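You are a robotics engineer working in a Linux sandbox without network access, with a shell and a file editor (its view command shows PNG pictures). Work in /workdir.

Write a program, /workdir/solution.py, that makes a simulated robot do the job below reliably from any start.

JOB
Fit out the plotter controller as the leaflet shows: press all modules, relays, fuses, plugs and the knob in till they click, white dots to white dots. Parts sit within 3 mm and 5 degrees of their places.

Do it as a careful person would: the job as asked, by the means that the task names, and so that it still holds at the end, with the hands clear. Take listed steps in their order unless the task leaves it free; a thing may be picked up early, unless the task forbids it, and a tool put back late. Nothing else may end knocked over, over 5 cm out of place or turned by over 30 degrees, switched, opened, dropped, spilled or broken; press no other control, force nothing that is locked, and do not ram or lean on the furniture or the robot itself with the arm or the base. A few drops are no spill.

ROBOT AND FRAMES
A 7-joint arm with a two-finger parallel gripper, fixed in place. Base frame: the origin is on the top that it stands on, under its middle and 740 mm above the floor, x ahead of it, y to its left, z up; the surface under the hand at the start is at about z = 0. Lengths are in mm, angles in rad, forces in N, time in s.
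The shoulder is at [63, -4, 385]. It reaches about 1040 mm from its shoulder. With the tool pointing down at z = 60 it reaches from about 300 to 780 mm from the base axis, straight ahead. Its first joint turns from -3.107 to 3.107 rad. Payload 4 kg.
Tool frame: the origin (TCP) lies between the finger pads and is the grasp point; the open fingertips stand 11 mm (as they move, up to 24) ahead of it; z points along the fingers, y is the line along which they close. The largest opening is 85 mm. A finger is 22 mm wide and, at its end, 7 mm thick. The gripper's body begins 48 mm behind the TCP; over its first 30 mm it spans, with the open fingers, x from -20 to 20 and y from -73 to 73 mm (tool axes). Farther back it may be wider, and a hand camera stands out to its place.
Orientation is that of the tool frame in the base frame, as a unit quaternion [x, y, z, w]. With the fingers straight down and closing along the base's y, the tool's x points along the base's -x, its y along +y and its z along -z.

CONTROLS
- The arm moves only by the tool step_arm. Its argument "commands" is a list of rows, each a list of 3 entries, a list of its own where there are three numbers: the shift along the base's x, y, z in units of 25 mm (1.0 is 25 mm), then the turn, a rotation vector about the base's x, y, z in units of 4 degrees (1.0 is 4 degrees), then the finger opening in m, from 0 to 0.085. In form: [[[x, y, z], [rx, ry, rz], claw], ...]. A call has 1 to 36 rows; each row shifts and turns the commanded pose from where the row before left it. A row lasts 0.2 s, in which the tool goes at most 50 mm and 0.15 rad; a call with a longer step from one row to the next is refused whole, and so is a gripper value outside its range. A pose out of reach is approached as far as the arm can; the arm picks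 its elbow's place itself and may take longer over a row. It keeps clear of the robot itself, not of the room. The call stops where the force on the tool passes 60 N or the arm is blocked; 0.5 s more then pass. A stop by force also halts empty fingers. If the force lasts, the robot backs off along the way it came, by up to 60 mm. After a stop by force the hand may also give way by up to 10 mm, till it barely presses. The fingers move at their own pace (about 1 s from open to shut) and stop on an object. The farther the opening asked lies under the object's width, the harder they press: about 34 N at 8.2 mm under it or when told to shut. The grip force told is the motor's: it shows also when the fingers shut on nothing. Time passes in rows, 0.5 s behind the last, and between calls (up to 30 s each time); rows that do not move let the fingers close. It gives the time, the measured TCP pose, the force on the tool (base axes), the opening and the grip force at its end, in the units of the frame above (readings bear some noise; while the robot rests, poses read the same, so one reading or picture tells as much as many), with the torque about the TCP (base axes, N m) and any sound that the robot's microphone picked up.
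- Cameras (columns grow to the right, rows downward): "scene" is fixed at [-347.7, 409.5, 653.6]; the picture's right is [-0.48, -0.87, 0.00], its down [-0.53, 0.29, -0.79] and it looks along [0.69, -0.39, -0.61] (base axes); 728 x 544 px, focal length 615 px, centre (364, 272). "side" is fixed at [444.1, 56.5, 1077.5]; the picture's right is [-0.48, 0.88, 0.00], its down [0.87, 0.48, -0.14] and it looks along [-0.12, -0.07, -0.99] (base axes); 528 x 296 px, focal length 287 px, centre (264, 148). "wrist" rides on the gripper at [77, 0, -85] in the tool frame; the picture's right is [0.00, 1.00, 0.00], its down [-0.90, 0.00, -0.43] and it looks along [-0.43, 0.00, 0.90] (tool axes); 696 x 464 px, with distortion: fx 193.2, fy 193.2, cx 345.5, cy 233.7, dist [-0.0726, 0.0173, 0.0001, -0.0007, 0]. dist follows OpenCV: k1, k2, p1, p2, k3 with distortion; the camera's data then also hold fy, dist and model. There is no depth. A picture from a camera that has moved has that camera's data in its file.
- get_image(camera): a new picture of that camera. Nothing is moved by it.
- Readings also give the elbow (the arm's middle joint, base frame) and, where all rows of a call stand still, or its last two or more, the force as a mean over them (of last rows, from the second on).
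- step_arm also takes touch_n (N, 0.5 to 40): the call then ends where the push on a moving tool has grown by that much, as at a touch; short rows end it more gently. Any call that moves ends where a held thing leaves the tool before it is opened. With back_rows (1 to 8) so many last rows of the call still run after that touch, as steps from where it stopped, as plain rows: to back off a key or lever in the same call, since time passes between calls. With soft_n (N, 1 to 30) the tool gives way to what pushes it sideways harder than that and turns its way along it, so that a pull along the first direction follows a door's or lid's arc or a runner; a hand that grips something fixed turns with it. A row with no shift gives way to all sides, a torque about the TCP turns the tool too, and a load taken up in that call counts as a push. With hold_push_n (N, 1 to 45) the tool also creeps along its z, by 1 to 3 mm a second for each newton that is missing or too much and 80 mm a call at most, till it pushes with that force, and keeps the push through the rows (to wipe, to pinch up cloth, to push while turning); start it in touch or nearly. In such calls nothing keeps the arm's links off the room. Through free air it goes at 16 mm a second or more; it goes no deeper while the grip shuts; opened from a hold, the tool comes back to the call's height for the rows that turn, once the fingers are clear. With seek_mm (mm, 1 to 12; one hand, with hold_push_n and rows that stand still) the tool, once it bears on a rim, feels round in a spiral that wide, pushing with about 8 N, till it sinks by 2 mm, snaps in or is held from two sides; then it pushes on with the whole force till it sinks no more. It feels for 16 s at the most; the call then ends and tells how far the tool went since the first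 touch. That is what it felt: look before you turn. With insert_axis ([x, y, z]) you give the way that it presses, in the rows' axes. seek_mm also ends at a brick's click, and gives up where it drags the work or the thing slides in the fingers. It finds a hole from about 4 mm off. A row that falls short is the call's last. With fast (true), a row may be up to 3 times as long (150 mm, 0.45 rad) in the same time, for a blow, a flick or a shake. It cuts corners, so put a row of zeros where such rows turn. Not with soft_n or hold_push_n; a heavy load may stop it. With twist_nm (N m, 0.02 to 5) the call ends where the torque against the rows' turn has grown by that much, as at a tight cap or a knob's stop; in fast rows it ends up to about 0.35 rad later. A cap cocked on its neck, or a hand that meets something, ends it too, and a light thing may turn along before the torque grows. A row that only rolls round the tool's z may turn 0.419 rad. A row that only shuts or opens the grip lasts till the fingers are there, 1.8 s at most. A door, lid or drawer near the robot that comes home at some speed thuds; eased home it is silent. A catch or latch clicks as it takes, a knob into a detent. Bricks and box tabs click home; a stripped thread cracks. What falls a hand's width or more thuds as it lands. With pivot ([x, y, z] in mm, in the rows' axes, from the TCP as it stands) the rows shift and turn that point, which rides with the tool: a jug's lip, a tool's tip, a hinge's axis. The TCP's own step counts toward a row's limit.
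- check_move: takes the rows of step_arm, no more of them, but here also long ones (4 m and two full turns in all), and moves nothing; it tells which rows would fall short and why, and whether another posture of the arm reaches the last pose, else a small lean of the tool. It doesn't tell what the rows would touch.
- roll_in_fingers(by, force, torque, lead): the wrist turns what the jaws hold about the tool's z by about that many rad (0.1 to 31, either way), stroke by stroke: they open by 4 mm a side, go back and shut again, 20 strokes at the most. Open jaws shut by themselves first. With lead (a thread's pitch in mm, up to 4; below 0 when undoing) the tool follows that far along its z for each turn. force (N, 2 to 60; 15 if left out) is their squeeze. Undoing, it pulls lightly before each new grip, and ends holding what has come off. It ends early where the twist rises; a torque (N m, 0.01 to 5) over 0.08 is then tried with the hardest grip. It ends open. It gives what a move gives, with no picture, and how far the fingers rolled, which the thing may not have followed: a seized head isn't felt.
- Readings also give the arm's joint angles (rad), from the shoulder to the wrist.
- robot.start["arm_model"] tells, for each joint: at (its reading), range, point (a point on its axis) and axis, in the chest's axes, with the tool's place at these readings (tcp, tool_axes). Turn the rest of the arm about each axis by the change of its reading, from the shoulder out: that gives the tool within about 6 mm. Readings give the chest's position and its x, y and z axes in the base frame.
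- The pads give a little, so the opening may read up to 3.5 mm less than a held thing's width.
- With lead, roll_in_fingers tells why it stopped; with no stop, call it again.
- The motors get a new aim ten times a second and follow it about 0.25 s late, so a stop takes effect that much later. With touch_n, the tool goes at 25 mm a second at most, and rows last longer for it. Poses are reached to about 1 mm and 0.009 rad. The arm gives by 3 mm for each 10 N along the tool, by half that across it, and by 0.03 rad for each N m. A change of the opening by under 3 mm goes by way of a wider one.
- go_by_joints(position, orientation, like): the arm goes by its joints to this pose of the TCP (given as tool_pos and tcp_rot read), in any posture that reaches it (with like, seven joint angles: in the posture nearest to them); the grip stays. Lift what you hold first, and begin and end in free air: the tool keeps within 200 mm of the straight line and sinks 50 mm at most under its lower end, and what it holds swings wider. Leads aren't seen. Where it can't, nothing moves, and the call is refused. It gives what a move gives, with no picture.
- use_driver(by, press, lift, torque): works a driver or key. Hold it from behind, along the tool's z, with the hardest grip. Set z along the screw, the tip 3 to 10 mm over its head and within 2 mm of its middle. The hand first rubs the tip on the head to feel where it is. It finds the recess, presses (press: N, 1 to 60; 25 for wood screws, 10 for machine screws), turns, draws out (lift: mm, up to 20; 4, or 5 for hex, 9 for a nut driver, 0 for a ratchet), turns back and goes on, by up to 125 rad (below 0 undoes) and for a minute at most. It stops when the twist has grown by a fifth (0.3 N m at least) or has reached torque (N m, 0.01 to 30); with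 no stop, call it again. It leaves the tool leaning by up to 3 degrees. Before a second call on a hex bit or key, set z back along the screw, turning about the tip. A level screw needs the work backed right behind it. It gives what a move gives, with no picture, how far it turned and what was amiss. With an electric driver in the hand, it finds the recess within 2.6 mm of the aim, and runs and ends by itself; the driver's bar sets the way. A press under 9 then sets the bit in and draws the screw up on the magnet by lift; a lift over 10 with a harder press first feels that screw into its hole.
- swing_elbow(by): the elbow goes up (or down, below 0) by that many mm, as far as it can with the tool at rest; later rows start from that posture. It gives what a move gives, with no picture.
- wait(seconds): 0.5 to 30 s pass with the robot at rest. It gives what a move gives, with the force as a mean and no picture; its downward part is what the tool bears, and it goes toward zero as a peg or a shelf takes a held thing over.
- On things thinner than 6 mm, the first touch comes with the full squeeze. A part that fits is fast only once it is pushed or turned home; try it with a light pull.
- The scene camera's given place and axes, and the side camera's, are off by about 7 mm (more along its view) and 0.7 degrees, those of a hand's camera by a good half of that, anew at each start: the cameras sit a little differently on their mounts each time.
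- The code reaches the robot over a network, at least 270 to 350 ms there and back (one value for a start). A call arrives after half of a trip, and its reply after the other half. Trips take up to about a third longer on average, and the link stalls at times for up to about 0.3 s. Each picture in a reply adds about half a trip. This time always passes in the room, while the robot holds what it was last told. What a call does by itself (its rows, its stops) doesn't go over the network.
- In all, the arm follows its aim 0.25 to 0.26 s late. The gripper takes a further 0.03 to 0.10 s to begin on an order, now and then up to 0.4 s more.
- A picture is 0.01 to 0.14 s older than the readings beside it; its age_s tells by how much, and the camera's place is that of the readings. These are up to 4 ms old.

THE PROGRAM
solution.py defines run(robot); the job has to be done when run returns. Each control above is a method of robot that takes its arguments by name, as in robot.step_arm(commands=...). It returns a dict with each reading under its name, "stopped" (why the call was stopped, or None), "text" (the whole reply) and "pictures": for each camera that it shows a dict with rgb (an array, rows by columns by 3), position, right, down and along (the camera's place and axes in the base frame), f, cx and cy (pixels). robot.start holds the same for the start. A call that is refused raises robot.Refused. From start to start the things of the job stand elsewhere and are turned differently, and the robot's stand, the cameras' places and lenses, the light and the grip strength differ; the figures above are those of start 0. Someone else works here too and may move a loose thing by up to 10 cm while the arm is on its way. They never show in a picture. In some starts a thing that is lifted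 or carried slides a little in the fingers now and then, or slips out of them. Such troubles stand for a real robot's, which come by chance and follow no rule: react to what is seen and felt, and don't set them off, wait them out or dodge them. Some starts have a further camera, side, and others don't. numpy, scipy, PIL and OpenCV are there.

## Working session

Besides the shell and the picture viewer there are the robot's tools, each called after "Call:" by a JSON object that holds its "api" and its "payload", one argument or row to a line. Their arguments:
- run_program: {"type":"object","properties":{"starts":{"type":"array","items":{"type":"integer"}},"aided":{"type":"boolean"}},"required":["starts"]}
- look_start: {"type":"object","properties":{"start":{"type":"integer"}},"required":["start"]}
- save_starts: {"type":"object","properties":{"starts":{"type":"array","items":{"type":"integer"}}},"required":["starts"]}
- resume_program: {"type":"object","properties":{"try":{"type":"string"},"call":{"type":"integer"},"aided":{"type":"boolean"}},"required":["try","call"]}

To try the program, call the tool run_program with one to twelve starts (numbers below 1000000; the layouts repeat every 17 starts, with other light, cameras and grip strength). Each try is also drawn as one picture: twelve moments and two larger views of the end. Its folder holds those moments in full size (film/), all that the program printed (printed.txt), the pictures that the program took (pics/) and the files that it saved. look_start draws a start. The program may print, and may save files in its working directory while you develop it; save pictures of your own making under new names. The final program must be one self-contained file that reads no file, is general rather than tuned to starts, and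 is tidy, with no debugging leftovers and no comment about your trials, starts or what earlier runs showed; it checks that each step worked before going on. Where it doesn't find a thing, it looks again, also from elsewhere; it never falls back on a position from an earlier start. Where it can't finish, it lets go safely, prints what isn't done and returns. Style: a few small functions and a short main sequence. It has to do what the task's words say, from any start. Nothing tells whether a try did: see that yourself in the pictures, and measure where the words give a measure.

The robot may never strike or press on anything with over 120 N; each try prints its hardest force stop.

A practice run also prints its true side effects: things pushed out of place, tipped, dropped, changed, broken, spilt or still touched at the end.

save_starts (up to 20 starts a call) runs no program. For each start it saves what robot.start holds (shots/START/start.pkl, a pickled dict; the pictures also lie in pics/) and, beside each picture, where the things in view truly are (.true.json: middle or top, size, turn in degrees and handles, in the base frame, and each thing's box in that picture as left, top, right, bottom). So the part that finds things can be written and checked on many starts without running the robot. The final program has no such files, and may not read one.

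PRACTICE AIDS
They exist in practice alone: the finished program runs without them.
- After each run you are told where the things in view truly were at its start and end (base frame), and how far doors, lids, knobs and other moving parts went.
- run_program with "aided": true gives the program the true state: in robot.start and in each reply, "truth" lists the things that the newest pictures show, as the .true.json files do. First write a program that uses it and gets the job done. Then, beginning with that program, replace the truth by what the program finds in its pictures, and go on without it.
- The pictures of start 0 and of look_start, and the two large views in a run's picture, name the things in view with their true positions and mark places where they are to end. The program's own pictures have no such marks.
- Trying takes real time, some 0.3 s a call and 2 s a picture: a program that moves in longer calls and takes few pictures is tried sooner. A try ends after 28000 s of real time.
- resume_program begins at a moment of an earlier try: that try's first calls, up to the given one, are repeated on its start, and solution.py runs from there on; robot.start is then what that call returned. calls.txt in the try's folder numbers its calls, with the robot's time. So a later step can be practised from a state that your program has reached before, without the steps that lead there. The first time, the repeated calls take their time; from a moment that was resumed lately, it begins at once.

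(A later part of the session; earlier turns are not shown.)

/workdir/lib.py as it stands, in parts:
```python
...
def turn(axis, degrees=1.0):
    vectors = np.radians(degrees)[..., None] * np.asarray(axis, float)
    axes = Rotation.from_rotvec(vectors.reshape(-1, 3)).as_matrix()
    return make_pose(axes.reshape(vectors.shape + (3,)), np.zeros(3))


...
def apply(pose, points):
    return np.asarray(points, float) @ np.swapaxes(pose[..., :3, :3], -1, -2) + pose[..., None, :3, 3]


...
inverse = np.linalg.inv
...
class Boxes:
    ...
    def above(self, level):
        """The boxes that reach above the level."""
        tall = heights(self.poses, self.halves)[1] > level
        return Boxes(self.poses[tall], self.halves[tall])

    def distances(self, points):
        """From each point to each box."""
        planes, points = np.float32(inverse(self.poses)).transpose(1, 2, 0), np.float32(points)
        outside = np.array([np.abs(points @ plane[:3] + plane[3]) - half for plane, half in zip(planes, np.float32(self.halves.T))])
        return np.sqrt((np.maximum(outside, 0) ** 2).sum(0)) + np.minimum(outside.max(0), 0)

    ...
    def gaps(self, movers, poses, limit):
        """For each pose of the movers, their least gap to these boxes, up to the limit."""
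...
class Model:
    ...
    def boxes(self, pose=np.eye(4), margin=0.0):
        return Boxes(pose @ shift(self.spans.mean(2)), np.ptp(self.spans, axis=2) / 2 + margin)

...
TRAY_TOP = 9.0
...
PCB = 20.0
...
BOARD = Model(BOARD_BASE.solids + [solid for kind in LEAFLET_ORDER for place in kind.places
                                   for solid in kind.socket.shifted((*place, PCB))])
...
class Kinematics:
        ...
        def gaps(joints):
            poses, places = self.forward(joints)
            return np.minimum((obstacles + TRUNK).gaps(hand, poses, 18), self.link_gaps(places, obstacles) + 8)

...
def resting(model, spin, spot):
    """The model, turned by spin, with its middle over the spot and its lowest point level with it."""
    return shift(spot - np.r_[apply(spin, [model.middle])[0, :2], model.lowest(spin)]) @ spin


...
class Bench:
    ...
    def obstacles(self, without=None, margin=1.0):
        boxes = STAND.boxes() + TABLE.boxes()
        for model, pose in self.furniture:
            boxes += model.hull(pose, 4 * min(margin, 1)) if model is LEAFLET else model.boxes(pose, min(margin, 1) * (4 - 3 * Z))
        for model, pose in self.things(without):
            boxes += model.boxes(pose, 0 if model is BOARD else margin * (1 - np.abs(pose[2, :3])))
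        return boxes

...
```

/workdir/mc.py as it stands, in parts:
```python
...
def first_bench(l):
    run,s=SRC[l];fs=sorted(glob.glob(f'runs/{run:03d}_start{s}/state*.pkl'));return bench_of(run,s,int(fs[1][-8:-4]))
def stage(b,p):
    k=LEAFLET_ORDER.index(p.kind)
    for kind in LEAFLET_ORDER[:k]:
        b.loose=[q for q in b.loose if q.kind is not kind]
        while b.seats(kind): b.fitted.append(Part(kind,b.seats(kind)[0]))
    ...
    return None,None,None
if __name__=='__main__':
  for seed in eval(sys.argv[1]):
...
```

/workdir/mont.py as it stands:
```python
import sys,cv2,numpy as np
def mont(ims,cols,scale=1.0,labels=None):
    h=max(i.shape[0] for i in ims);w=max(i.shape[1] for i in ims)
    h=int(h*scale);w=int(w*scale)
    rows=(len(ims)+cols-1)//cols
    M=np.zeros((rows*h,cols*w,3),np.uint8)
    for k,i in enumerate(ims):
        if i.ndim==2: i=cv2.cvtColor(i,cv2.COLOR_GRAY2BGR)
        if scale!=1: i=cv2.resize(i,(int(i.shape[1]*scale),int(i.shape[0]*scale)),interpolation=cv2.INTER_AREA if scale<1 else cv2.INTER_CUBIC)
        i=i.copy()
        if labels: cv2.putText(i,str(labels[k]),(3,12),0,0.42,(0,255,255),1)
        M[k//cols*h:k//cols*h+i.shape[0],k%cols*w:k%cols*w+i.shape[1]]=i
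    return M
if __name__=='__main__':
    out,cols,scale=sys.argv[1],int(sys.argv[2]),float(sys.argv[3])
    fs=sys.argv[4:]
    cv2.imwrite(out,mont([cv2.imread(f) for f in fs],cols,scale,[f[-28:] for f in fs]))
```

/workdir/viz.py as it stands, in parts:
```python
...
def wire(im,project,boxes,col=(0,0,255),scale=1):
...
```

```bash
cd /workdir; sed -n 1,381p runs/022_start1001/log.txt | grep -vE "^\s+#" | cut -c1-170 | sed -n '/inspect black/,$p' | head -60; cat dev/trace.py | head -80; ls runs/022_start1001 | head; ls
```

```text
>> inspect black [427. 133.  12.]
  rec 3 display [414.8 121.3  13.7] yaw 159.5 up [0. 1. 0.] m 0.07 lead 1.3 6.0 
  rec 3 knob [432.3 112.8  32.1] yaw 8.3 up [-0.35  0.75  0.55] m 0.09 lead 22.4 2.9 
>> inspect black [566. 111.  12.]
  rec 3 display [575.3 123.   13.7] yaw 81.3 up [-0. -1.  0.] m 0.17 lead 1.3 6.9 
  rec 3 knob [570.  112.8  17. ] yaw -11.4 up [-0.  0.  1.] m 0.86 lead 27.8 3.4 
>> inspect black [ 101. -114.   20.]
  rec 3 display [ 96.3 -87.6  13.7] yaw -176.6 up [-0.  1.  0.] m 0.07 lead 1.0 5.6 
  rec 3 knob [ 80.4 -98.6   8.1] yaw 19.0 up [ 0.  0. -1.] m -0.12 lead 0.3 2.4 
>> inspect black [ 97. 119.  20.]
  rec 3 display [105.   90.9  19.8] yaw 0.8 up [-1. -0.  0.] m 0.37 lead 1.8 5.7 
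  rec 3 knob [ 71.2 102.9   9.1] yaw 28.0 up [0. 1. 0.] m 0.01 lead 0.2 2.6 
  rec 4 display [95.9 82.7  8. ] yaw -177.5 up [ 0.  0. -1.] m 0.39 lead 0.0 7.3 
  rec 5 display [96.6 83.1  8. ] yaw 3.1 up [ 0.  0. -1.] m 0.33 lead 0.1 9.3 
>> inspect black [ 359. -308.   20.]
  rec 3 display [ 355.9 -320.5   13.7] yaw 46.8 up [-0. -1.  0.] m 0.07 lead 2.3 6.0 
  rec 3 knob [ 359.5 -320.3   -4.7] yaw 25.8 up [-0.65  0.64  0.4 ] m 0.03 lead 2.2 2.8 
>> inspect black [ 232. -212.   12.]
  rec 3 display [ 247.4 -197.4   10.1] yaw 171.3 up [ 0.08 -0.99 -0.07] m 0.11 lead 1.1 6.3 
  rec 3 knob [ 234.1 -205.5    4.9] yaw -10.8 up [ 0.16 -0.08 -0.98] m 0.49 lead 0.5 3.0 
  rec 4 knob [ 231.5 -206.8    7.4] yaw -45.8 up [-0.35  0.94  0.05] m 0.54 lead 0.3 4.0 
  rec 5 knob [ 231.9 -206.8    7. ] yaw -47.1 up [-0.03  1.    0.02] m 0.54 lead 0.9 5.2 
>> inspect black [469. -10.  20.]
  rec 3 display [473.5  -4.7   1.1] yaw -43.5 up [-0.05  0.03  1.  ] m 0.53 lead 4.1 6.0 
  rec 3 display [478.3 -16.2  16.8] yaw 129.9 up [-0.24  0.55  0.8 ] m 0.06 lead 2.2 6.3 
  rec 3 display [470.5   4.6  48.7] yaw -123.8 up [-0.  1.  0.] m 0.06 lead 1.1 6.4 
  rec 3 knob [468.7  -5.6   9.1] yaw -61.8 up [-0.  1.  0.] m 0.16 lead 0.8 3.1 
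  rec 3 knob [473.9  -5.8  13. ] yaw 12.1 up [-0.51  0.19 -0.84] m 0.01 lead 4.4 2.7 
  rec 3 knob [472.1   4.2  53.1] yaw 19.0 up [-0.  1.  0.] m 0.33 lead 41.5 3.3 
  rec 4 display [473.1  -6.7   4.8] yaw -44.9 up [-0.   -0.03  1.  ] m 0.51 lead 2.3 8.3 
  rec 5 display [475.4  -8.6   4.2] yaw -44.1 up [-0.04 -0.05  1.  ] m 0.64 lead 4.4 10.5 
>> inspect black [ 185. -257.   12.]
  rec 3 display [ 182.4 -259.5    4.3] yaw -118.3 up [ 0.16 -0.08 -0.98] m 0.09 lead 1.3 6.3 
  rec 3 knob [ 182.  -257.7    8.1] yaw -8.4 up [ 0.  0. -1.] m 0.47 lead 2.4 2.9 
  rec 4 knob [ 182.1 -257.7    8. ] yaw -0.4 up [-0.  0. -1.] m 0.41 lead 2.0 4.2 
  rec 5 knob [ 182.5 -257.5    8. ] yaw -8.6 up [ 0.  0. -1.] m 0.38 lead 1.5 5.2 
== motor plug [  80.4 -381.9    6. ] yaw -45.3 up [0. 1. 0.] m 0.68 lead 5.5
  grasp True 4 None 0.8
  grasp False 24 ('20.0', array([-0.  , -0.87, -0.5 ]), array([ 0.  ,  1.39, 11.14])) 0.4
>> pick motor plug
  confirm [0.57 0.63]
  held [ 0.45 -0.   24.55]
>> put
== motor plug [377.8 345.5  11. ] yaw 180.0 up [0. 0. 1.] m 1.00 lead 9.0
  grasp True 4 ('12.0', array([ 0.,  0., -1.]), array([ 0.  ,  0.  , 10.75])) 0.1
>> pick motor plug
  confirm [ 0.14 -0.43]
  held [ 0.47 -0.01 23.89]
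>> press motor plug
  marks 12 [-0.08  0.04 -0.01]
++ fitted motor plug
import builtins as _bi
def print(*a): log('!!',*a)
def _wrap(owner,name,before=None,after=None):
    f=getattr(owner,name) if owner else globals()[name]
    def g(*a,**k):
        if before: before(*a,**k)
        t=_time.process_time();r=f(*a,**k)
        if after: after(r,round(_time.process_time()-t,1),*a,**k)
        return r
    setattr(owner,name,g) if owner else globals().__setitem__(name,g)
def _tag(t): SPY.tag=t;log('>>',t)
def _true(p):
    T=[t for t in SPY.truth if 'size' in t and 'centre' in t and max(t['size'])<60]
    if not T: return ''
    t=min(T,key=lambda t:np.linalg.norm(t['centre']-p));return f"TRUE {t['name']} {t['centre']} {t['yaw']} {t['tilt']}" if np.linalg.norm(t['centre']-p)<40 else 'TRUE none'
def _desc(p): return f"{p.kind.name} {p.middle.round(1)} yaw {heading(p.pose[:3,0]):.1f} up {p.pose[2,:3]} m {p.match:.2f} lead {p.lead:.1f}"
def _state(b):
    _pk.dump(dict(board=b.board,trays=b.trays,frame=b.frame,furniture=[p for _,p in b.furniture],mount=b.arm.mount,gains=b.arm.gains,held=b.arm.held and (LEAFLET_ORDER.index(b.arm.held.kind),b.arm.held.pose),
      **{k:[(LEAFLET_ORDER.index(p.kind),p.pose) for p in getattr(b,k)] for k in('loose','fitted')}),open(f'state{SPY.k:04d}.pkl','wb'))
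_wrap(Bench,'explore',lambda s:_tag('explore'),lambda r,t,s:(log('board',xyy(s.board),'mount',step_between(CAMERA_MOUNT,s.arm.mount),'frame',xyy(s.frame),s.arm.gains,t),_state(s)))
_wrap(Bench,'search_table',lambda s,c:_tag('survey'),lambda r,t,s,*a:_state(s))
_wrap(Bench,'search_board',lambda s,c:_tag('boardsearch'))
_wrap(Bench,'inspect',lambda s,p,c:_tag(f'inspect {c} {p.round()}'))
_wrap(None,'recognise',None,lambda r,t,k,v,*a:log('  rec',len(v),_desc(r),t,_true(r.middle)))
_wrap(None,'fit_marks',None,lambda r,t,v,b,*a,**k:log('  marks',len(r[2]),step_between(b,r[0])[[0,1,5]]))
_wrap(None,'choose_grasp',None,lambda r,t,a,p,g,o,firm=False:log('  grasp',firm,len(g),r and (f'{r.width:.1f}',r.hold[:3,2],apply(r.hold,[tip_reach(r.width)*Z])[0]),t))
_wrap(Fitter,'advance',lambda s,p:(_state(s.bench),log('==',_desc(p))))
_wrap(Fitter,'pick_up',lambda s,p,g:_tag('pick '+p.kind.name),lambda r,t,s,p,g:(_state(s.bench),log('  held',s.arm.held.middle)))
_wrap(Bench,'search_near',lambda s,c,p:_tag(f'near {p}'))
_wrap(Fitter,'slide',lambda s,p:_tag('drag'))
_wrap(None,'choose_nudge',None,lambda r,t,*a:log('  drag',(apply(r.starts[0],[24*Z])[0]-a[1].middle*(1,1,0)).round(),r.stroke,'lean',lean_of(r.starts[0,2,2]).round(),t))
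_wrap(Fitter,'confirm',None,lambda r,t,s,p,q,v:log('  confirm',(r-q)[:2,3]))
_wrap(Fitter,'put_down',lambda s,g:_tag('put'))
_wrap(Fitter,'press_in',lambda s:_tag('press '+s.arm.held.kind.name),lambda r,t,s:log('++ fitted',s.bench.fitted[-1].kind.name))
_wrap(Bench,'track_trays',lambda s,*v:setattr(SPY,'trays',list(s.trays)),lambda r,t,s,*v:log('  trays',*[step_between(a,b)[[0,1,5]] for a,b in zip(SPY.trays,s.trays)],t))
def _inhand(r,t,s,*a):
    assert _time.time()-_T0<4200,'dev time limit'
    if s.held and SPY.truth:
        P=s.pose@s.held.pose;m=apply(P,[s.held.kind.model.middle])[0];t=min([t for t in SPY.truth if 'size' in t and 'centre' in t] or [dict(centre=0*X,size=[99],tilt=0)],key=lambda t:np.linalg.norm(t['centre']-m)+99*(max(t['size'])>60));d=(t['centre']-m)@s.pose[:3,:3]
        dt=t['tilt']-np.degrees(np.arccos(np.clip(P[2,2],-1,1)))
        if 1.3<np.linalg.norm(d)<22 or abs(dt)>3 and np.linalg.norm(d)<22: log('      SLID',d.round(1),round(dt))
_wrap(Arm,'read',None,_inhand)
_run=run
def run(robot):
    try: _run(Spy(robot))
    except Exception: log('CRASH',_tb.format_exc());raise
    finally: log('cpu',round(_time.process_time()),'real',round(_time.time()-_T0),'MB',__import__('resource').getrusage(0).ru_maxrss>>10)
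calls.txt
film
film.png
log.txt
pics
printed.txt
shot000.pkl
shot001.pkl
shot002.pkl
shot003.pkl
ba.py
body.py
build.py
dev
devlib.py
dump.py
e.py
ed.py
ev1.py
ev2.py
fitdim.py
geo.py
kin.py
lib.py
mc.py
mc2.py
mc3.py
mk.sh
mkknown.py
mkworld.py
mkworld2.py
mock.py
mock2.py
mont.py
mt.sh
p.py
pics
prof.py
runs
shots
solution.py
src
start0
t1.py
t10.py
t11.py
t12.py
t13.py
t14.py
t15.py
t2.py
t3.py
t4.py
t5.py
t6.py
t7.py
t8.py
t9.py
tmp
viz.py
```

```bash
cd /workdir; grep -n -B22 -A4 "fingers missed the red fuse" runs/022_start1003/log.txt | cut -c1-200; echo; grep -n -B24 -A8 "processor did not click" runs/022_start1022/log.txt | cut -c1-260
```

```text
627-    #476 go_b t1220/1755 dq 0.01 q [-0.33  0.67 -0.48  2.2   0.62  0.29  0.42]  -> [421.5, 45.2, 125.4] F [-0.5, -0.9, 0.5] w 18.8 32.6
628-    #477 go_b t1223/1758 dq 0.01 q [0.25 0.86 0.   1.76 0.26 0.88 0.34]  -> [437.7, 33.1, 100.0] F [-0.3, 0.2, 0.2] w 18.8 33.5
629-    #478 shot 105 press yellow fuse
630-  marks 16 [0.   0.09 0.04]
631-    #479 step t1226/1764 d [  0.06   0.03 -35.54] g0.0 {'touch_n': 8} -> [437.3, 32.9, 65.3] F [-0.04, -0.06, 0.0] w 18.8 32.7
632-    #480 step t1228/1766 d [ 0.27  0.14 -0.5 ] g0.0  -> [437.8, 32.5, 63.9] F [-0.1, 0.3, -0.2] w 18.8 32.5
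633-    #481 step t1229/1769 d [-0.03  0.38  0.34] g0.0  -> [438.2, 33.4, 64.8] F [0.4, 0.0, 0.0] w 18.8 32.8
634-    #482 step t1234/1779 d [  0.   0. -18.] g0.0 {'touch_n': 20} -> [438.2, 33.1, 54.9] F [-3.1, -0.1, 16.0] w 18.8 32.8 heard: snap
635-    #483 step t1236/1782 d [0. 0. 0.] g25.3  -> [438.1, 33.1, 55.0] F [-0.04, -0.11, 0.03] w 24.4 0.0
636-    #484 step t1238/1783 d [ 0.  0. 45.] g25.3  -> [437.4, 34.0, 91.9] F [0.4, -1.1, 0.8] w 24.4 0.1
637-++ fitted yellow fuse
638-== red fuse [561.9  -2.1  13.4] yaw 56.6 up [ 0.04  0.97 -0.24] m 0.72 lead 9.8
639-  grasp True 2 None 0.5
640-  grasp False 6 ('18.8', array([-0., -1., -0.]), array([ 0.  ,  0.7 , 10.65])) 0.2
641->> pick red fuse
642-    #485 step t1240/1786 d [0. 0. 0.] g26.3  -> [437.4, 33.9, 91.7] F [-0.1, -0.11, -0.16] w 25.7 0.0
643-    #486 go_b t1243/1788 dq 0.01 q [-0.11  1.   -0.    1.39 -0.18  0.96 -0.35]  -> [567.8, -7.2, 81.6] F [0.4, 0.6, 0.6] w 25.7 0.0
644-    #487 step t1245/1789 d [ -0.     0.   -20.25] g26.3 {'touch_n': 6} -> [567.9, -7.2, 61.9] F [-0.8, 0.7, -0.6] w 25.7 0.1
645-    #488 shot 106 pick red fuse
646-  confirm [-0.01  0.04]
647-    #489 step t1248/1791 d [ -0.38   0.27 -24.86] g26.3 {'touch_n': 6} -> [567.3, -6.6, 36.7] F [0.05, -0.07, 0.19] w 25.7 0.0
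648-    #490 step t1250/1792 d [0. 0. 0.] g0.0  -> [568.0, -7.2, 39.0] F [-0.34, -0.59, 3.37] w 0.1 22.7
649:!! the fingers missed the red fuse
650-    #491 step t1251/1793 d [ 0.  0. 45.] g0.0  -> [567.5, -6.6, 47.8] F [0.1, 0.2, 1.1] w 0.1 26.6 stopped in row 3: the held thing left the tool; the commanded pose is now the measured one
651-    #492 step t1253/1795 d [-0.35 -0.09 34.12] g0.0  -> [566.8, -6.5, 81.7] F [-0.8, -0.1, 0.3] w 0.1 26.4
652-    #493 step t1255/1797 d [0. 0. 0.] g85.0  -> [566.8, -6.0, 81.4] F [0.11, 0.03, 0.1] w 85.0 0.0
653->> near [568.   -7.2  39. ]

648->> pick processor
649-    #474 step t1219/1735 d [0. 0. 0.] g25.3  -> [362.7, 314.3, 92.4] F [-0.14, 0.0, -0.19] w 25.2 0.1
650-    #475 go_b t1223/1737 dq 0.01 q [ 1.05  0.96  0.    1.32 -0.17  0.92 -1.48]  -> [305.2, 513.7, 114.7] F [-0.1, -0.4, 0.8] w 25.2 0.1
651-    #476 go_b t1226/1739 dq 0.03 q [ 1.28  1.32  0.02  0.56 -0.13  1.17 -2.34]  -> [246.7, 713.2, 86.6] F [0.3, -0.6, -0.3] w 25.2 0.0
652-    #477 step t1228/1740 d [  0.     0.   -20.25] g25.3 {'touch_n': 6} -> [246.6, 712.9, 66.6] F [-0.7, -0.3, -0.1] w 25.2 0.0
653-    #478 shot 106 pick processor
654-  confirm [ 0.12 -0.04]
655-    #479 step t1231/1743 d [  0.26   0.28 -23.97] g25.3 {'touch_n': 6} -> [246.5, 713.7, 42.6] F [-0.02, -0.22, 0.11] w 25.2 0.1
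656-    #480 step t1232/1743 d [ 0.21 -0.31  0.02] g25.3  -> [247.4, 712.9, 42.9] F [-0.5, -0.6, 0.3] w 25.2 0.0
657-    #481 step t1234/1744 d [-0.33  0.17 -0.16] g25.3  -> [247.0, 713.9, 43.0] F [0.2, 0.4, 0.3] w 25.2 0.0
658-    #482 step t1235/1744 d [-0.09 -0.43 -0.22] g25.3  -> [246.7, 713.4, 43.0] F [-0.2, 0.6, 0.7] w 25.2 0.1
659-    #483 step t1237/1746 d [0. 0. 0.] g0.0  -> [247.0, 712.9, 43.2] F [0.09, -0.23, 0.5] w 18.0 19.9
660-    #484 step t1238/1748 d [0. 0. 6.] g0.0  -> [247.1, 713.0, 48.7] F [-0.12, -0.04, 0.19] w 18.0 19.4
661-    #485 step t1240/1749 d [ 0.  0. 39.] g0.0  -> [246.8, 712.4, 88.1] F [1.4, -1.7, 0.9] w 18.0 20.0
662-  held [ 0.12  0.   25.24]
663->> press processor
664-    #486 go_b t1249/1759 dq 0.02 q [ 1.13  0.95 -0.02  1.39  0.09  0.91  0.36]  -> [292.8, 478.9, 100.6] F [0.0, 0.4, -0.3] w 18.0 19.8
665-    #487 shot 107 press processor
666-  marks 9 [ 0.02 -0.    0.  ]
667-    #488 step t1253/1768 d [  0.     0.66 -35.31] g0.0 {'touch_n': 8} -> [292.5, 479.3, 64.8] F [-0.16, -0.15, -0.14] w 18.0 19.7
668-    #489 step t1254/1771 d [0.18 0.16 0.3 ] g0.0  -> [292.8, 479.8, 65.5] F [-0.1, 0.1, 0.2] w 18.0 19.8
669-    #490 step t1258/1781 d [  0.    0.  -18.2] g0.0 {'touch_n': 20} -> [292.8, 480.0, 59.8] F [0.2, 0.2, -1.4] w 18.0 20.1 stopped in row 16: the force on the tool changed by as much as was asked; the commanded pose now lies on the row's line, as far along
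670-    #491 step t1259/1784 d [0. 0. 4.] g0.0  -> [292.6, 479.9, 65.1] F [-0.4, 0.3, 0.5] w 18.0 19.4
671-    #492 step t1277/1834 d [0. 0. 0.] g0.0 {'hold_push_n': 22, 'seek_mm': 4, 'insert_axis': [0, 0, -1]} -> [293.3, 479.1, 59.2] F [-0.66, -0.19, 7.64] w 18.0 19.9 the tool went since the first touch: [0.5, -1.4, -2.3]
672:!! the processor did not click
673-    #493 step t1279/1837 d [ 0.  0. 45.] g0.0  -> [298.3, 473.0, 100.1] F [-0.6, -0.5, 0.2] w 18.0 19.9
674->> put
675-    #494 go_b t1281/1840 dq 0.02 q [ 1.38  0.93 -0.02  1.57  0.05  0.78  0.13]  -> [151.5, 474.9, 79.4] F [-0.6, -0.8, -0.5] w 18.0 19.7
676-    #495 step t1283/1843 d [  0.65   0.   -37.21] g0.0 {'touch_n': 6} -> [152.9, 474.4, 41.2] F [-0.18, -0.16, -0.22] w 18.0 19.9
677-    #496 step t1285/1844 d [-0.45  0.3   0.6 ] g0.0  -> [152.0, 475.1, 42.1] F [0.1, 0.3, -0.5] w 18.0 19.7
678-    #497 step t1288/1847 d [  0.   0. -14.] g0.0 {'touch_n': 2.5} -> [152.3, 475.0, 34.2] F [-0.2, -0.6, 1.0] w 18.0 20.0 stopped in row 12: the force on the tool changed by as much as was asked; the commanded pose now lies on the row's line, as far along 
679-    #498 step t1290/1848 d [0. 0. 0.] g24.5  -> [152.3, 475.0, 34.2] F [0.08, -0.1, -0.08] w 24.4 0.1
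680-    #499 step t1291/1850 d [ 0.  0. 45.] g24.5  -> [152.6, 474.9, 79.5] F [0.4, -0.3, 0.4] w 24.4 0.2
```

```bash
cd /workdir; sed -n 710,740p runs/022_start1001/log.txt | cut -c1-200; sed -n 740,847p runs/022_start1001/log.txt | grep -vE "^\s+#" | cut -c1-170; cat viz.py | head -50
```

```text
++ fitted yellow fuse
== red fuse [ 124.5 -156.9   11.4] yaw 2.0 up [-0.  1.  0.] m 0.78 lead 9.2
  grasp True 2 None 0.7
  grasp False 7 None 0.4
  grasp False 24 None 0.4
  grasp False 24 None 0.2
>> drag
    #539 go_b t1422/2051 dq 0.02 q [-0.74  0.72 -0.02  2.27  0.24  0.59 -0.08]  -> [182.4, -159.8, 111.8] F [-0.2, 0.5, 0.6] w 25.7 0.1
    #540 go_b t1425/2052 dq 0.04 q [-0.98  0.9   0.02  2.32  0.68  0.55 -0.05]  -> [59.8, -192.9, 81.0] F [0.0, 0.1, 0.2] w 25.7 0.1
    #541 shot 116 drag
  confirm [-0.14  0.03]
  grasp False 1 None 0.4
  grasp False 1 None 0.4
  grasp False 1 ('18.8', array([-0.  , -0.97, -0.26]), array([0.  , 1.39, 4.74])) 0.2
  drag [-6. 14. 19.] [ 19.69 -19.69   0.  ] lean 22.0 1.8
    #542 step t1429/2057 d [0. 0. 0.] g0.0  -> [59.9, -192.8, 81.0] F [-0.01, 0.05, 0.22] w 0.0 31.5
    #543 go_b t1431/2059 dq 0.01 q [-1.1   0.73 -0.01  2.29  0.31  0.61  0.24]  -> [96.2, -183.0, 114.3] F [-0.2, 0.6, 0.2] w 0.0 31.5
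    #544 go_b t1433/2060 dq 0.01 q [-1.18  0.73  0.    2.34  0.    0.46  0.45]  -> [130.8, -172.7, 97.6] F [0.2, 0.2, 0.4] w 0.0 32.2
    #545 step t1438/2063 d [ -8.3   21.43 -50.02] g0.0 {'touch_n': 4} -> [123.2, -151.3, 48.2] F [-0.14, 0.24, 0.19] w 0.0 31.4
    #546 step t1440/2063 d [-0.42  0.02 -0.37] g0.0  -> [123.2, -151.3, 48.3] F [-0.4, 0.2, 0.2] w 0.0 31.1
    #547 step t1441/2064 d [-0.42  0.02 -0.43] g0.0  -> [122.3, -150.8, 47.5] F [-0.4, -0.9, -0.1] w 0.0 31.3
    #548 step t1442/2065 d [ 0.12 -0.28  0.05] g0.0  -> [123.1, -151.4, 47.2] F [0.9, -0.6, -0.2] w 0.0 31.4
    #549 step t1443/2066 d [-0.36  0.08  0.23] g0.0  -> [121.8, -151.8, 47.4] F [0.9, -0.1, -0.1] w 0.0 31.4
    #550 step t1445/2067 d [0.42 0.32 0.11] g0.0  -> [121.9, -152.0, 47.9] F [0.4, 0.5, 0.1] w 0.0 31.3
    #551 step t1446/2068 d [ 0.36  0.44 -0.19] g0.0  -> [122.2, -150.7, 47.0] F [0.5, 0.2, -0.9] w 0.0 31.3
    #552 step t1450/2070 d [  0.   0. -13.] g0.0 {'touch_n': 2} -> [123.5, -150.6, 35.3] F [1.1, 0.5, -0.4] w 0.0 31.2 stopped in row 18: the force on the tool changed by as much as was asked; the com
!! the fingertip missed the red fuse
    #553 step t1452/2072 d [  8.92 -20.83  55.56] g0.0  -> [132.4, -172.1, 91.4] F [0.8, -0.2, 0.2] w 0.0 31.1
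    #554 step t1455/2073 d [0. 0. 0.] g85.0  -> [132.4, -172.0, 91.2] F [0.03, -0.16, -0.14] w 85.3 0.1
>> near [ 123.5 -150.6   35.3]
    #555 go_b t1458/2074 dq 0.02 q [-0.83  0.55  0.02  2.36  0.07  0.58  0.08]  -> [175.6, -149.9, 145.7] F [-0.1, 0.6, 0.5] w 85.3 0.1
  trays [0. 0. 0.] [0. 0. 0.] 1.7
>> inspect red [ 124. -161.    4.]
  rec 3 red fuse [ 125.4 -159.6   11.4] yaw 7.2 up [0. 1. 0.] m 0.78 lead 6.5 2.1 
  rec 3 processor [ 121.7 -158.3   -4.8] yaw -32.9 up [ 0.87 -0.14 -0.47] m 0.21 lead 0.2 7.4 
== red fuse [ 125.4 -159.6   11.4] yaw 7.2 up [0. 1. 0.] m 0.78 lead 6.5
  grasp True 2 None 0.2
  grasp False 7 ('18.8', array([-0.  , -0.97, -0.26]), array([0.  , 1.71, 8.97])) 0.2
>> pick red fuse
  confirm [ 0.03 -0.01]
  held [ 1.05 -0.   25.51]
>> put
== red fuse [435.2 -26.6  46.3] yaw 135.0 up [0. 1. 0.] m 1.00 lead 9.0
  grasp True 2 None 0.1
  grasp False 6 ('18.8', array([-0., -1., -0.]), array([-0.  , -0.7 , 12.65])) 0.1
>> pick red fuse
  confirm [-0.04 -0.21]
  held [-3.43  0.   23.5 ]
>> put
== red fuse [438.5 -25.1  46.3] yaw -135.0 up [0. 1. 0.] m 1.00 lead 9.0
  grasp True 2 ('18.8', array([ 0.  ,  0.26, -0.97]), array([0.  , 0.91, 9.27])) 0.2
>> pick red fuse
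  confirm [ 0.12 -0.01]
  held [ 1.74  0.   22.85]
>> press red fuse
  marks 14 [-0.23 -0.37 -0.09]
++ fitted red fuse
from lib import *
import geo,pickle,glob,time,sys
from mont import mont
np.set_printoptions(precision=2,suppress=True,linewidth=170)
def bgr(v): return np.ascontiguousarray(np.clip(v.rgb if hasattr(v,'rgb') else v,0,255).astype(np.uint8)[...,::-1])
def wire(im,project,boxes,col=(0,0,255),scale=1):
    C=grid((-1,1),(-1,1),(-1,1))
    for P,h in zip(boxes.poses,boxes.halves):
        c=apply(P,C*h)
        for i in range(8):
            for b in (1,2,4):
                if not i&b:
                    px=project(c[i]+np.linspace(0,1,12)[:,None]*(c[i|b]-c[i]))
                    cv2.polylines(im,[np.int32(np.clip((px+.5)*scale-.5,-5000,5000)*16)],False,col,1,cv2.LINE_AA,4)
    return im
def xyy(P): return np.r_[P[:2,3],heading(P[:3,0])]
def load_run(run,s):
    """list of dicts with picture (rgb), state, tag, truth"""
    d=f'/workdir/runs/{run:03d}_start{s}'
    fs=sorted(glob.glob(d+'/shot*.pkl'));ps=[p for p in sorted(glob.glob(d+'/pics/*_wrist.png'),key=lambda p:int(p.split('/')[-1].split('_')[0])) if not p.split('/')[-1].startswith('000_')]
    out=[]
    for i,f in enumerate(fs):
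        r=pickle.load(open(f,'rb'));p=r['pictures'].get('wrist')
        if p is None: continue
        if 'rgb' not in p: r['png']=ps[len(out)]
        r['pic']=p;out.append(r)
    return out
def view_of(r,mount=CAMERA_MOUNT):
    p=dict(r['pic'])
    if 'rgb' not in p: p['rgb']=cv2.imread(r['png'])[...,::-1]
    return View(p,r['state']['grip_width'] if 'state' in r else 85,mount)
class _R:
    def __init__(s,start): s.start=start
def bench_of(run,s,call):
    import types
    fs=sorted(glob.glob(f'/workdir/runs/{run:03d}_start{s}/state*.pkl'));f=[f for f in fs if int(f[-8:-4])<=call][-1];S=pickle.load(open(f,'rb'))
    arm=Arm(_R(pickle.load(open(f'/workdir/shots/{s%17}/start.pkl','rb'))));b=Bench(arm)
    b.board,b.trays,b.frame=S['board'],S['trays'],S['frame'];b.furniture=list(zip((LEAFLET,LEAFLET_STAND,BIN,WALLS),S['furniture']))
    arm.mount,arm.gains=S['mount'],S['gains'];b.unseen=TABLE.boxes(shift(30*Z))
    b.loose,b.fitted=([Part(LEAFLET_ORDER[k],p) for k,p in S[n]] for n in('loose','fitted'))
    if S['held']: arm.held=Part(LEAFLET_ORDER[S['held'][0]],S['held'][1])
    return b
def topview(b,centre,half=80,px=400,extra=()):
    im=np.full((px,px,3),255,np.uint8);k=px/2/half
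    pr=lambda p:np.c_[(p[:,0]-centre[0])*k+px/2,px/2-(p[:,1]-centre[1])*k]
    wire(im,pr,b.obstacles(margin=0),(90,90,90))
    for p in b.loose: wire(im,pr,p.kind.model.boxes(p.pose),(0,0,255))
    for e in extra: wire(im,pr,e,(255,0,0))
    return im
def world_bench(s):
```

```bash
cd /workdir; grep -n "processor" runs/022_start1022/log.txt | cut -c1-200; sed -n 680,730p runs/022_start1022/log.txt | cut -c1-200
```

```text
160:  rec 3 processor [245.5 715.7  18.1] yaw 116.4 up [ 0. -0.  1.] m 0.75 lead 27.6 7.9 
172:  rec 3 processor [367.5 283.8   8.9] yaw -4.6 up [-0.  1.  0.] m -0.07 lead 0.8 7.6 
552:  rec 3 processor [371.3 256.    6.9] yaw -168.6 up [-0.3   0.71 -0.64] m 0.12 lead 3.4 7.9 
592:  rec 3 processor [463.2 291.7  -3.3] yaw -123.9 up [-0.24  0.97  0.03] m -0.03 lead 3.0 7.5 
646:== processor [245.5 715.7  18.1] yaw 116.4 up [ 0. -0.  1.] m 0.75 lead 27.6
648:>> pick processor
653:    #478 shot 106 pick processor
663:>> press processor
665:    #487 shot 107 press processor
672:!! the processor did not click
700:  rec 3 processor [152.  472.    9.1] yaw -90.5 up [-0. -0.  1.] m 0.75 lead 26.5 6.9 
701:== processor [152.  472.    9.1] yaw -90.5 up [-0. -0.  1.] m 0.75 lead 26.5
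703:>> pick processor
708:    #519 shot 114 pick processor
717:>> press processor
719:    #527 shot 115 press processor
726:++ fitted processor
    #499 step t1291/1850 d [ 0.  0. 45.] g24.5  -> [152.6, 474.9, 79.5] F [0.4, -0.3, 0.4] w 24.4 0.2
    #500 step t1294/1851 d [0. 0. 0.] g85.0  -> [152.6, 474.8, 79.2] F [0.28, -0.03, 0.03] w 84.8 0.1
>> near [152.15 471.47   0.  ]
    #501 go_b t1295/1852 dq 0.02 q [ 1.23  0.73 -0.02  1.83  0.02  0.58  0.13]  -> [204.7, 430.9, 125.6] F [-0.7, -0.1, 0.6] w 84.8 0.1
    #502 shot 108 near [152.15 471.47   0.  ]
    #503 go_b t1298/1855 dq 0.01 q [ 1.4   0.8  -0.    1.67  0.01  0.68 -0.01]  -> [143.8, 491.0, 124.7] F [-0.9, 0.5, -0.8] w 84.8 0.1
    #504 shot 109 near [152.15 471.47   0.  ]
    #505 go_b t1300/1858 dq 0.00 q [ 1.42  0.73  0.    1.76 -0.15  0.98 -0.27]  -> [77.3, 372.6, 157.6] F [-1.1, -0.3, 1.0] w 84.8 0.0
    #506 shot 110 near [152.15 471.47   0.  ]
  trays [0. 0. 0.] [0. 0. 0.] 0.0
>> inspect red [152. 459.   4.]
    #507 go_b t1303/1862 dq 0.01 q [ 1.25  1.1  -0.01  1.44 -0.33  1.16 -0.34]  -> [94.3, 411.8, 65.0] F [0.0, 0.9, -0.6] w 84.8 0.1
    #508 shot 111 inspect red [152. 459.   4.]
    #509 go_b t1307/1865 dq 0.01 q [ 1.49  1.04 -0.05  1.39  0.33  1.18  0.11]  -> [160.9, 435.6, 90.2] F [-0.2, -0.1, -0.5] w 84.8 0.1
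    #510 go_b t1310/1866 dq 0.02 q [1.6  0.99 0.02 1.8  1.09 0.69 0.56]  -> [227.8, 459.0, 65.2] F [0.2, 0.2, -0.1] w 84.8 0.0
    #511 shot 112 inspect red [152. 459.   4.]
    #512 go_b t1315/1870 dq 0.02 q [ 1.35  1.02 -0.    1.37 -0.01  1.15  0.07]  -> [155.6, 444.5, 92.1] F [-0.3, 0.2, 0.3] w 84.8 0.0
    #513 go_b t1319/1873 dq 0.03 q [ 1.07  0.95 -0.03  1.96 -1.13  0.66 -0.38]  -> [82.4, 431.2, 70.4] F [-0.2, 0.2, -0.4] w 84.8 0.0
    #514 shot 113 inspect red [152. 459.   4.]
  rec 3 red fuse [151.8 486.4  11.4] yaw 2.9 up [-0.  1.  0.] m 0.49 lead 1.4 1.9 
  rec 3 processor [152.  472.    9.1] yaw -90.5 up [-0. -0.  1.] m 0.75 lead 26.5 6.9 
== processor [152.  472.    9.1] yaw -90.5 up [-0. -0.  1.] m 0.75 lead 26.5
  grasp True 1 ('17.8', array([ 0.,  0., -1.]), array([0.  , 0.  , 8.35])) 0.0
>> pick processor
    #515 step t1331/1890 d [0. 0. 0.] g25.3  -> [82.3, 431.0, 70.2] F [0.23, -0.01, 0.18] w 25.4 0.0
    #516 go_b t1335/1892 dq 0.01 q [ 1.32  0.84  0.03  1.7  -0.27  0.71  0.01]  -> [134.7, 462.1, 100.8] F [0.1, 0.3, 0.6] w 25.4 0.0
    #517 go_b t1337/1893 dq 0.01 q [ 1.38  0.87 -0.    1.74  0.01  0.53  0.17]  -> [152.1, 471.6, 77.7] F [1.2, -0.1, -0.3] w 25.4 0.1
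    #518 step t1339/1894 d [  0.    -0.   -20.25] g25.3 {'touch_n': 6} -> [152.3, 471.6, 56.7] F [0.3, -0.2, -1.0] w 25.4 0.2
    #519 shot 114 pick processor
  confirm [0.13 0.04]
    #520 step t1341/1896 d [ -0.14   0.18 -24.27] g25.3 {'touch_n': 6} -> [152.2, 472.1, 33.0] F [0.09, -0.08, -0.09] w 25.4 0.0
    #521 step t1343/1897 d [-0.02 -0.19 -0.34] g25.3  -> [152.4, 472.1, 31.9] F [0.7, -0.4, -0.3] w 25.4 0.2
    #522 step t1344/1897 d [-0.14 -0.19  0.32] g25.3  -> [152.4, 472.1, 32.1] F [-0.6, 0.1, 0.1] w 25.4 0.0
    #523 step t1346/1898 d [0. 0. 0.] g0.0  -> [151.9, 471.4, 33.2] F [0.14, -0.08, 0.38] w 17.7 20.0
    #524 step t1347/1899 d [0. 0. 6.] g0.0  -> [151.9, 471.4, 38.6] F [-0.04, -0.16, -0.17] w 17.7 20.2
    #525 step t1349/1901 d [ 0.  0. 39.] g0.0  -> [151.4, 471.1, 78.4] F [-1.0, 0.1, 0.1] w 17.7 20.1
  held [ 0.67  0.   24.05]
>> press processor
    #526 go_b t1351/1904 dq 0.01 q [ 1.11  0.89  0.    1.55 -0.01  0.7   0.47]  -> [293.6, 476.0, 98.7] F [0.3, 1.0, -0.2] w 17.7 20.1
    #527 shot 115 press processor
  marks 7 [0.07 0.32 0.14]
    #528 step t1354/1910 d [ -0.8   -0.28 -34.4 ] g0.0 {'touch_n': 8} -> [292.2, 476.3, 65.0] F [-0.03, 0.09, -0.09] w 17.7 19.9
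    #529 step t1355/1913 d [ 0.36 -0.35 -0.42] g0.0  -> [292.6, 475.4, 64.0] F [1.0, 0.7, -0.6] w 17.7 20.0
    #530 step t1360/1923 d [  0.    0.  -18.2] g0.0 {'touch_n': 20} -> [292.7, 476.7, 54.7] F [-2.3, -4.4, 18.1] w 17.7 19.6 heard: snap
    #531 step t1362/1926 d [0. 0. 0.] g24.2  -> [292.7, 476.7, 54.7] F [-0.23, 0.19, 0.33] w 24.2 0.2
    #532 step t1364/1927 d [ 0.  0. 45.] g24.2  -> [292.9, 475.6, 90.1] F [-0.2, -0.7, 0.7] w 24.2 0.0
++ fitted processor
== display [180.7 552.2  12. ] yaw -98.3 up [0.01 0.4  0.92] m 0.82 lead 20.3
  grasp True 1 ('27.4', array([ 0.,  0., -1.]), array([0.  , 0.  , 7.45])) 0.7
>> pick display
    #533 step t1366/1929 d [0. 0. 0.] g34.9  -> [292.7, 475.8, 90.3] F [-0.09, 0.2, -0.02] w 35.1 0.0
```

```bash
cd /workdir; cat mc3.py; sed -n 50,90p viz.py; grep -c fuse tmp/d1.txt; grep fuse tmp/d1.txt | grep " 22\.\]" | cut -c1-150
```

```text
"""chains with routing"""
from mc import *
def hover(b,tools,hand,ob):
    arm=b.arm;K=arm.kinematics
    c,q=access(arm,tools,hand.boxes(),ob)
    for best in np.argsort(c)[:min(4,np.isfinite(c).sum())]:
        goal=K.pulled(q[best],backed_off(tools[best]))
        try: K.route(arm.joints,goal,arm.hand(),b.obstacles()+b.unseen)
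        except NoWay: print('   noroute',arm.joints,goal);continue
        arm.joints=goal;arm.pose=K.forward(goal[None])[0][0];return best
    raise NoWay
def carry(b,p,g,goals,ob):
    arm=b.arm;arm.held=None;arm.opening=g.width+7.5;H=hand_model(g.width,SWEEP)
    hover(b,p.pose@turn(Z,p.kind.spins)@g.hold,H,ob)
    arm.held=Part(p.kind,inverse(g.hold));arm.opening=g.width-1;b.loose.remove(p)
    try: p.pose=goals[hover(b,np.array(goals)@g.hold,H,ob)]
    finally: b.loose.append(p);arm.held=None
def chain(b,p):
    out=[];mg=itertools.cycle((1,.3,.1))
    for i in range(8):
        ob=b.obstacles(p)
        try:
            if g:=choose_grasp(b.arm,p,b.seats(p.kind),ob,True): carry(b,p,g,b.seats(p.kind),ob);return True,out
            for j,goals in enumerate(lay_bys(b,p.kind,ob)):
                goals=[pose for pose in goals if np.linalg.norm(step_between(p.pose, pose)) > 40]
                if g:=choose_grasp(b.arm,p,goals,ob):
                    carry(b,p,g,goals,ob)
                    out.append(f'{j}:w{g.width:.0f}{p.pose[2,:3].round().astype(int)}');break
            else:
                o=b.obstacles(p,next(mg));nd=choose_nudge(b.arm,p,o);b.arm.opening=0;hover(b,nd.starts,hand_model(0),o);out.append('nudge');p.pose=nd.outcome.pose
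        except NoWay:
            out.append('NOWAY')
            if out[-3:]==['NOWAY']*3: break
    return False,out
def home(b):
    K=b.arm.kinematics;T=shift(b.board[:3,3]+110*Z)@POINTING_DOWN
    c,q=K.postures(T[None,None],b.obstacles(),b.arm.joints);b.arm.joints=K.pulled(q[0],T);b.arm.pose=T
if sys.argv[1]=='layouts':
  for l in eval(sys.argv[2]):
    for i in range(len(first_bench(l).loose)):
        b=first_bench(l);p=b.loose[i];stage(b,p);home(b);m=p.middle;up=p.pose[2,:3];ok,o=chain(b,p)
        if len(o)>1 or not ok or 'NOWAY' in o: print('ok ' if ok else 'BAD',l,p.kind.name,m.round(),up.round(1),*o,flush=True)
elif sys.argv[1]=='moved':
  for seed in eval(sys.argv[2]):
    b,p,rng=case(seed)
    if b is None: continue
    home(b);m=p.middle;t=time.time();ok,o=chain(b,p)
    print('ok ' if ok else 'BAD',seed,p.kind.name,m.round(),*o,round(time.time()-t),flush=True)
else:
  for seed in eval(sys.argv[2]):
    rng=np.random.default_rng(seed);np.random.seed(seed);b=first_bench(seed%17);p=b.loose[rng.integers(len(b.loose))];stage(b,p);ob=b.obstacles(p,0)
    rest=p.kind.rests[rng.integers(len(p.kind.rests))]
    for _ in range(200):
        q=(p.middle+rng.uniform()*(b.board[:3,3]-p.middle)+rng.normal(size=3)*30)*(1,1,0);z=rng.choice([0,TRAY_TOP,PCB])
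        P=resting(p.kind.model,turn(Z,rng.uniform(0,360))@turn(X,rest[0])@turn(Y,rest[1]),q+z*Z)
        if ob.above(z+.5).gaps(p.kind.model.boxes(),P[None],3)[0]>0 and ob.distances(q+(z-1)*Z).min()<0: break
    p.pose=P;home(b);m=p.middle;t=time.time();ok,o=chain(b,p)
    print('ok ' if ok else 'BAD',seed,p.kind.name,rest,m.round(),*o,round(time.time()-t),flush=True)
def world_bench(s):
    B,T,L,N,parts=pickle.load(open(f'/workdir/tmp/world{s}.pkl','rb'))
    b=Bench(Arm(_R(pickle.load(open(f'/workdir/shots/{s}/start.pkl','rb')))));b.board,b.trays=B,T;b.frame=L@shift(apply(inverse(L),[N[:3,3]])[0]*X)
    b.furniture=[(LEAFLET,L@LEAFLET_LEAN),(LEAFLET_STAND,L),(BIN,N),(WALLS,make_pose(L[:3,:3],N[:3,3]))];b.unseen=TABLE.boxes(shift(30*Z))
    b.loose=[Part(LEAFLET_ORDER[k],p) for k,p in parts];return b
44
ok  68 yellow fuse (90, 0) [433.  44.  22.] nudge 0:w19[0 1 0] 14
ok  83 red fuse (90, 0) [327. -74.  22.] nudge nudge nudge nudge 0:w19[0 1 0] 89
BAD 101 red fuse (90, 0) [505. -25.  22.] NOWAY nudge nudge nudge nudge nudge NOWAY nudge 92
BAD 102 yellow fuse (90, 0) [432.   2.  22.] nudge nudge nudge nudge nudge nudge nudge nudge 70
BAD 118 yellow fuse (90, 0) [520. -44.  22.] NOWAY nudge nudge nudge nudge nudge NOWAY NOWAY 162
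BAD 199 yellow fuse (90, 0) [ 426. -277.   22.] nudge nudge nudge nudge nudge nudge nudge nudge 398
BAD 203 red fuse (90, 0) [526.   5.  22.] NOWAY nudge nudge nudge nudge nudge NOWAY nudge 214
ok  205 yellow fuse (90, 0) [ 308. -313.   22.] 0:w19[0 1 0] 1
ok  217 red fuse (90, 0) [330. 507.  22.] nudge 0:w19[0 1 0] 19
ok  223 red fuse (90, 0) [318. 415.  22.] nudge 0:w19[0 1 0] 7
BAD 253 yellow fuse (90, 0) [ 317. -106.   22.] nudge nudge nudge nudge nudge nudge nudge 0:w19[0 1 0] 245
BAD 254 red fuse (90, 0) [499. -18.  22.] nudge nudge nudge NOWAY nudge nudge nudge nudge 189
ok  258 yellow fuse (90, 0) [ 435. -261.   22.] nudge nudge nudge 0:w19[0 1 0] 87
ok  285 red fuse (90, 0) [329. 392.  22.] nudge nudge 0:w19[0 1 0] 23
BAD 305 red fuse (90, 0) [532.  13.  22.] NOWAY nudge nudge nudge nudge nudge NOWAY nudge 150
BAD 311 red fuse (90, 0) [ 403. -131.   22.] nudge nudge nudge NOWAY nudge nudge NOWAY nudge 79
ok  314 yellow fuse (90, 0) [331. 304.  22.] nudge nudge nudge nudge nudge 0:w19[0 1 0] 156
```

```bash
cd /workdir; export OMP_NUM_THREADS=1 OPENBLAS_NUM_THREADS=1; cat mc.py | head -40; cat > dcase.py <<'EOF'
from mc import *
def dcase(seed):
    rng=np.random.default_rng(seed);np.random.seed(seed);b=first_bench(seed%17);p=b.loose[rng.integers(len(b.loose))];stage(b,p);ob=b.obstacles(p,0)
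    rest=p.kind.rests[rng.integers(len(p.kind.rests))]
    for _ in range(200):
        q=(p.middle+rng.uniform()*(b.board[:3,3]-p.middle)+rng.normal(size=3)*30)*(1,1,0);z=rng.choice([0,TRAY_TOP,PCB])
        P=resting(p.kind.model,turn(Z,rng.uniform(0,360))@turn(X,rest[0])@turn(Y,rest[1]),q+z*Z)
        if ob.above(z+.5).gaps(p.kind.model.boxes(),P[None],3)[0]>0 and ob.distances(q+(z-1)*Z).min()<0: break
    p.pose=P;return b,p
if __name__=='__main__':
    im=np.full((700,1000,3),255,np.uint8);k=4
    for seed,col in [(s,(0,0,255)) for s in (101,102,118,199,203,253,254,305,311)]+[(s,(0,160,0)) for s in (68,83,205,217,223,258,285,314)]:
        b,p=dcase(seed);I=inverse(b.board)
        pr=lambda q:(lambda w:np.c_[w[:,0]*k+500,350-w[:,1]*k])(apply(I,q))
        if seed==101:
            wire(im,pr,BOARD.boxes(b.board),(90,90,90))
            for f in b.fitted: wire(im,pr,f.kind.model.boxes(f.pose),(200,90,0))
        wire(im,pr,p.kind.model.boxes(p.pose),col);cv2.putText(im,str(seed),tuple(pr([p.middle])[0].astype(int)-(14,-4)),0,.45,col)
    cv2.imwrite('tmp/dc.png',im)
EOF
python3 dcase.py
```

```text
"""Monte Carlo: a part moved by someone; can the planner get at it?"""
from viz import *
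SRC={0:(19,34),1:(16,1),2:(19,19),3:(19,20),4:(19,38),5:(19,22),6:(19,23),7:(16,7),8:(19,8),9:(14,9),10:(19,27),11:(19,28),12:(19,12),13:(16,13),14:(19,14),15:(16,15),16:(19,16)}
def first_bench(l):
    run,s=SRC[l];fs=sorted(glob.glob(f'runs/{run:03d}_start{s}/state*.pkl'));return bench_of(run,s,int(fs[1][-8:-4]))
def stage(b,p):
    k=LEAFLET_ORDER.index(p.kind)
    for kind in LEAFLET_ORDER[:k]:
        b.loose=[q for q in b.loose if q.kind is not kind]
        while b.seats(kind): b.fitted.append(Part(kind,b.seats(kind)[0]))
def solve(b,p,rng,n=7):
    out=[];sb=0
    for i in range(n):
        ob=b.obstacles(p)
        if choose_grasp(b.arm,p,b.seats(p.kind),ob,True): return True,out+['fit']
        for goals in lay_bys(b,p.kind,ob):
            if choose_grasp(b.arm,p,goals,ob): return True,out+['move']
        try: nd=choose_nudge(b.arm,p,b.obstacles(p,.3**sb))
        except NoWay:
            sb+=1;out.append('NOWAY')
            if sb>2: return False,out
            continue
        out.append(tuple(nd.stroke[:2].round().astype(int).tolist()));p.pose=nd.outcome.pose
    return False,out
def case(seed):
    rng=np.random.default_rng(seed);np.random.seed(seed);l=seed%17;b=first_bench(l)
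    p=b.loose[rng.integers(len(b.loose))];ob=b.obstacles(p,0)
    for _ in range(100):
        a=rng.uniform(0,6.283);q=p.middle*(1,1,0)+rng.uniform(40,100)*np.array([np.cos(a),np.sin(a),0])
        f=apply(inverse(b.frame),[q])[0]
        if f[1]<-530: continue
        for z in (0,TRAY_TOP):
            P=resting(p.kind.model,make_pose(p.pose[:3,:3],0*X),q+z*Z)
            if ob.above(z+.5).gaps(p.kind.model.hull(),P[None],3)[0]>2 and ob.distances(q+(z-1)*Z).min()<0:
                p.pose=P;stage(b,p);return b,p,rng
    return None,None,None
if __name__=='__main__':
  for seed in eval(sys.argv[1]):
    b,p,rng=case(seed)
    if b is None: continue
```

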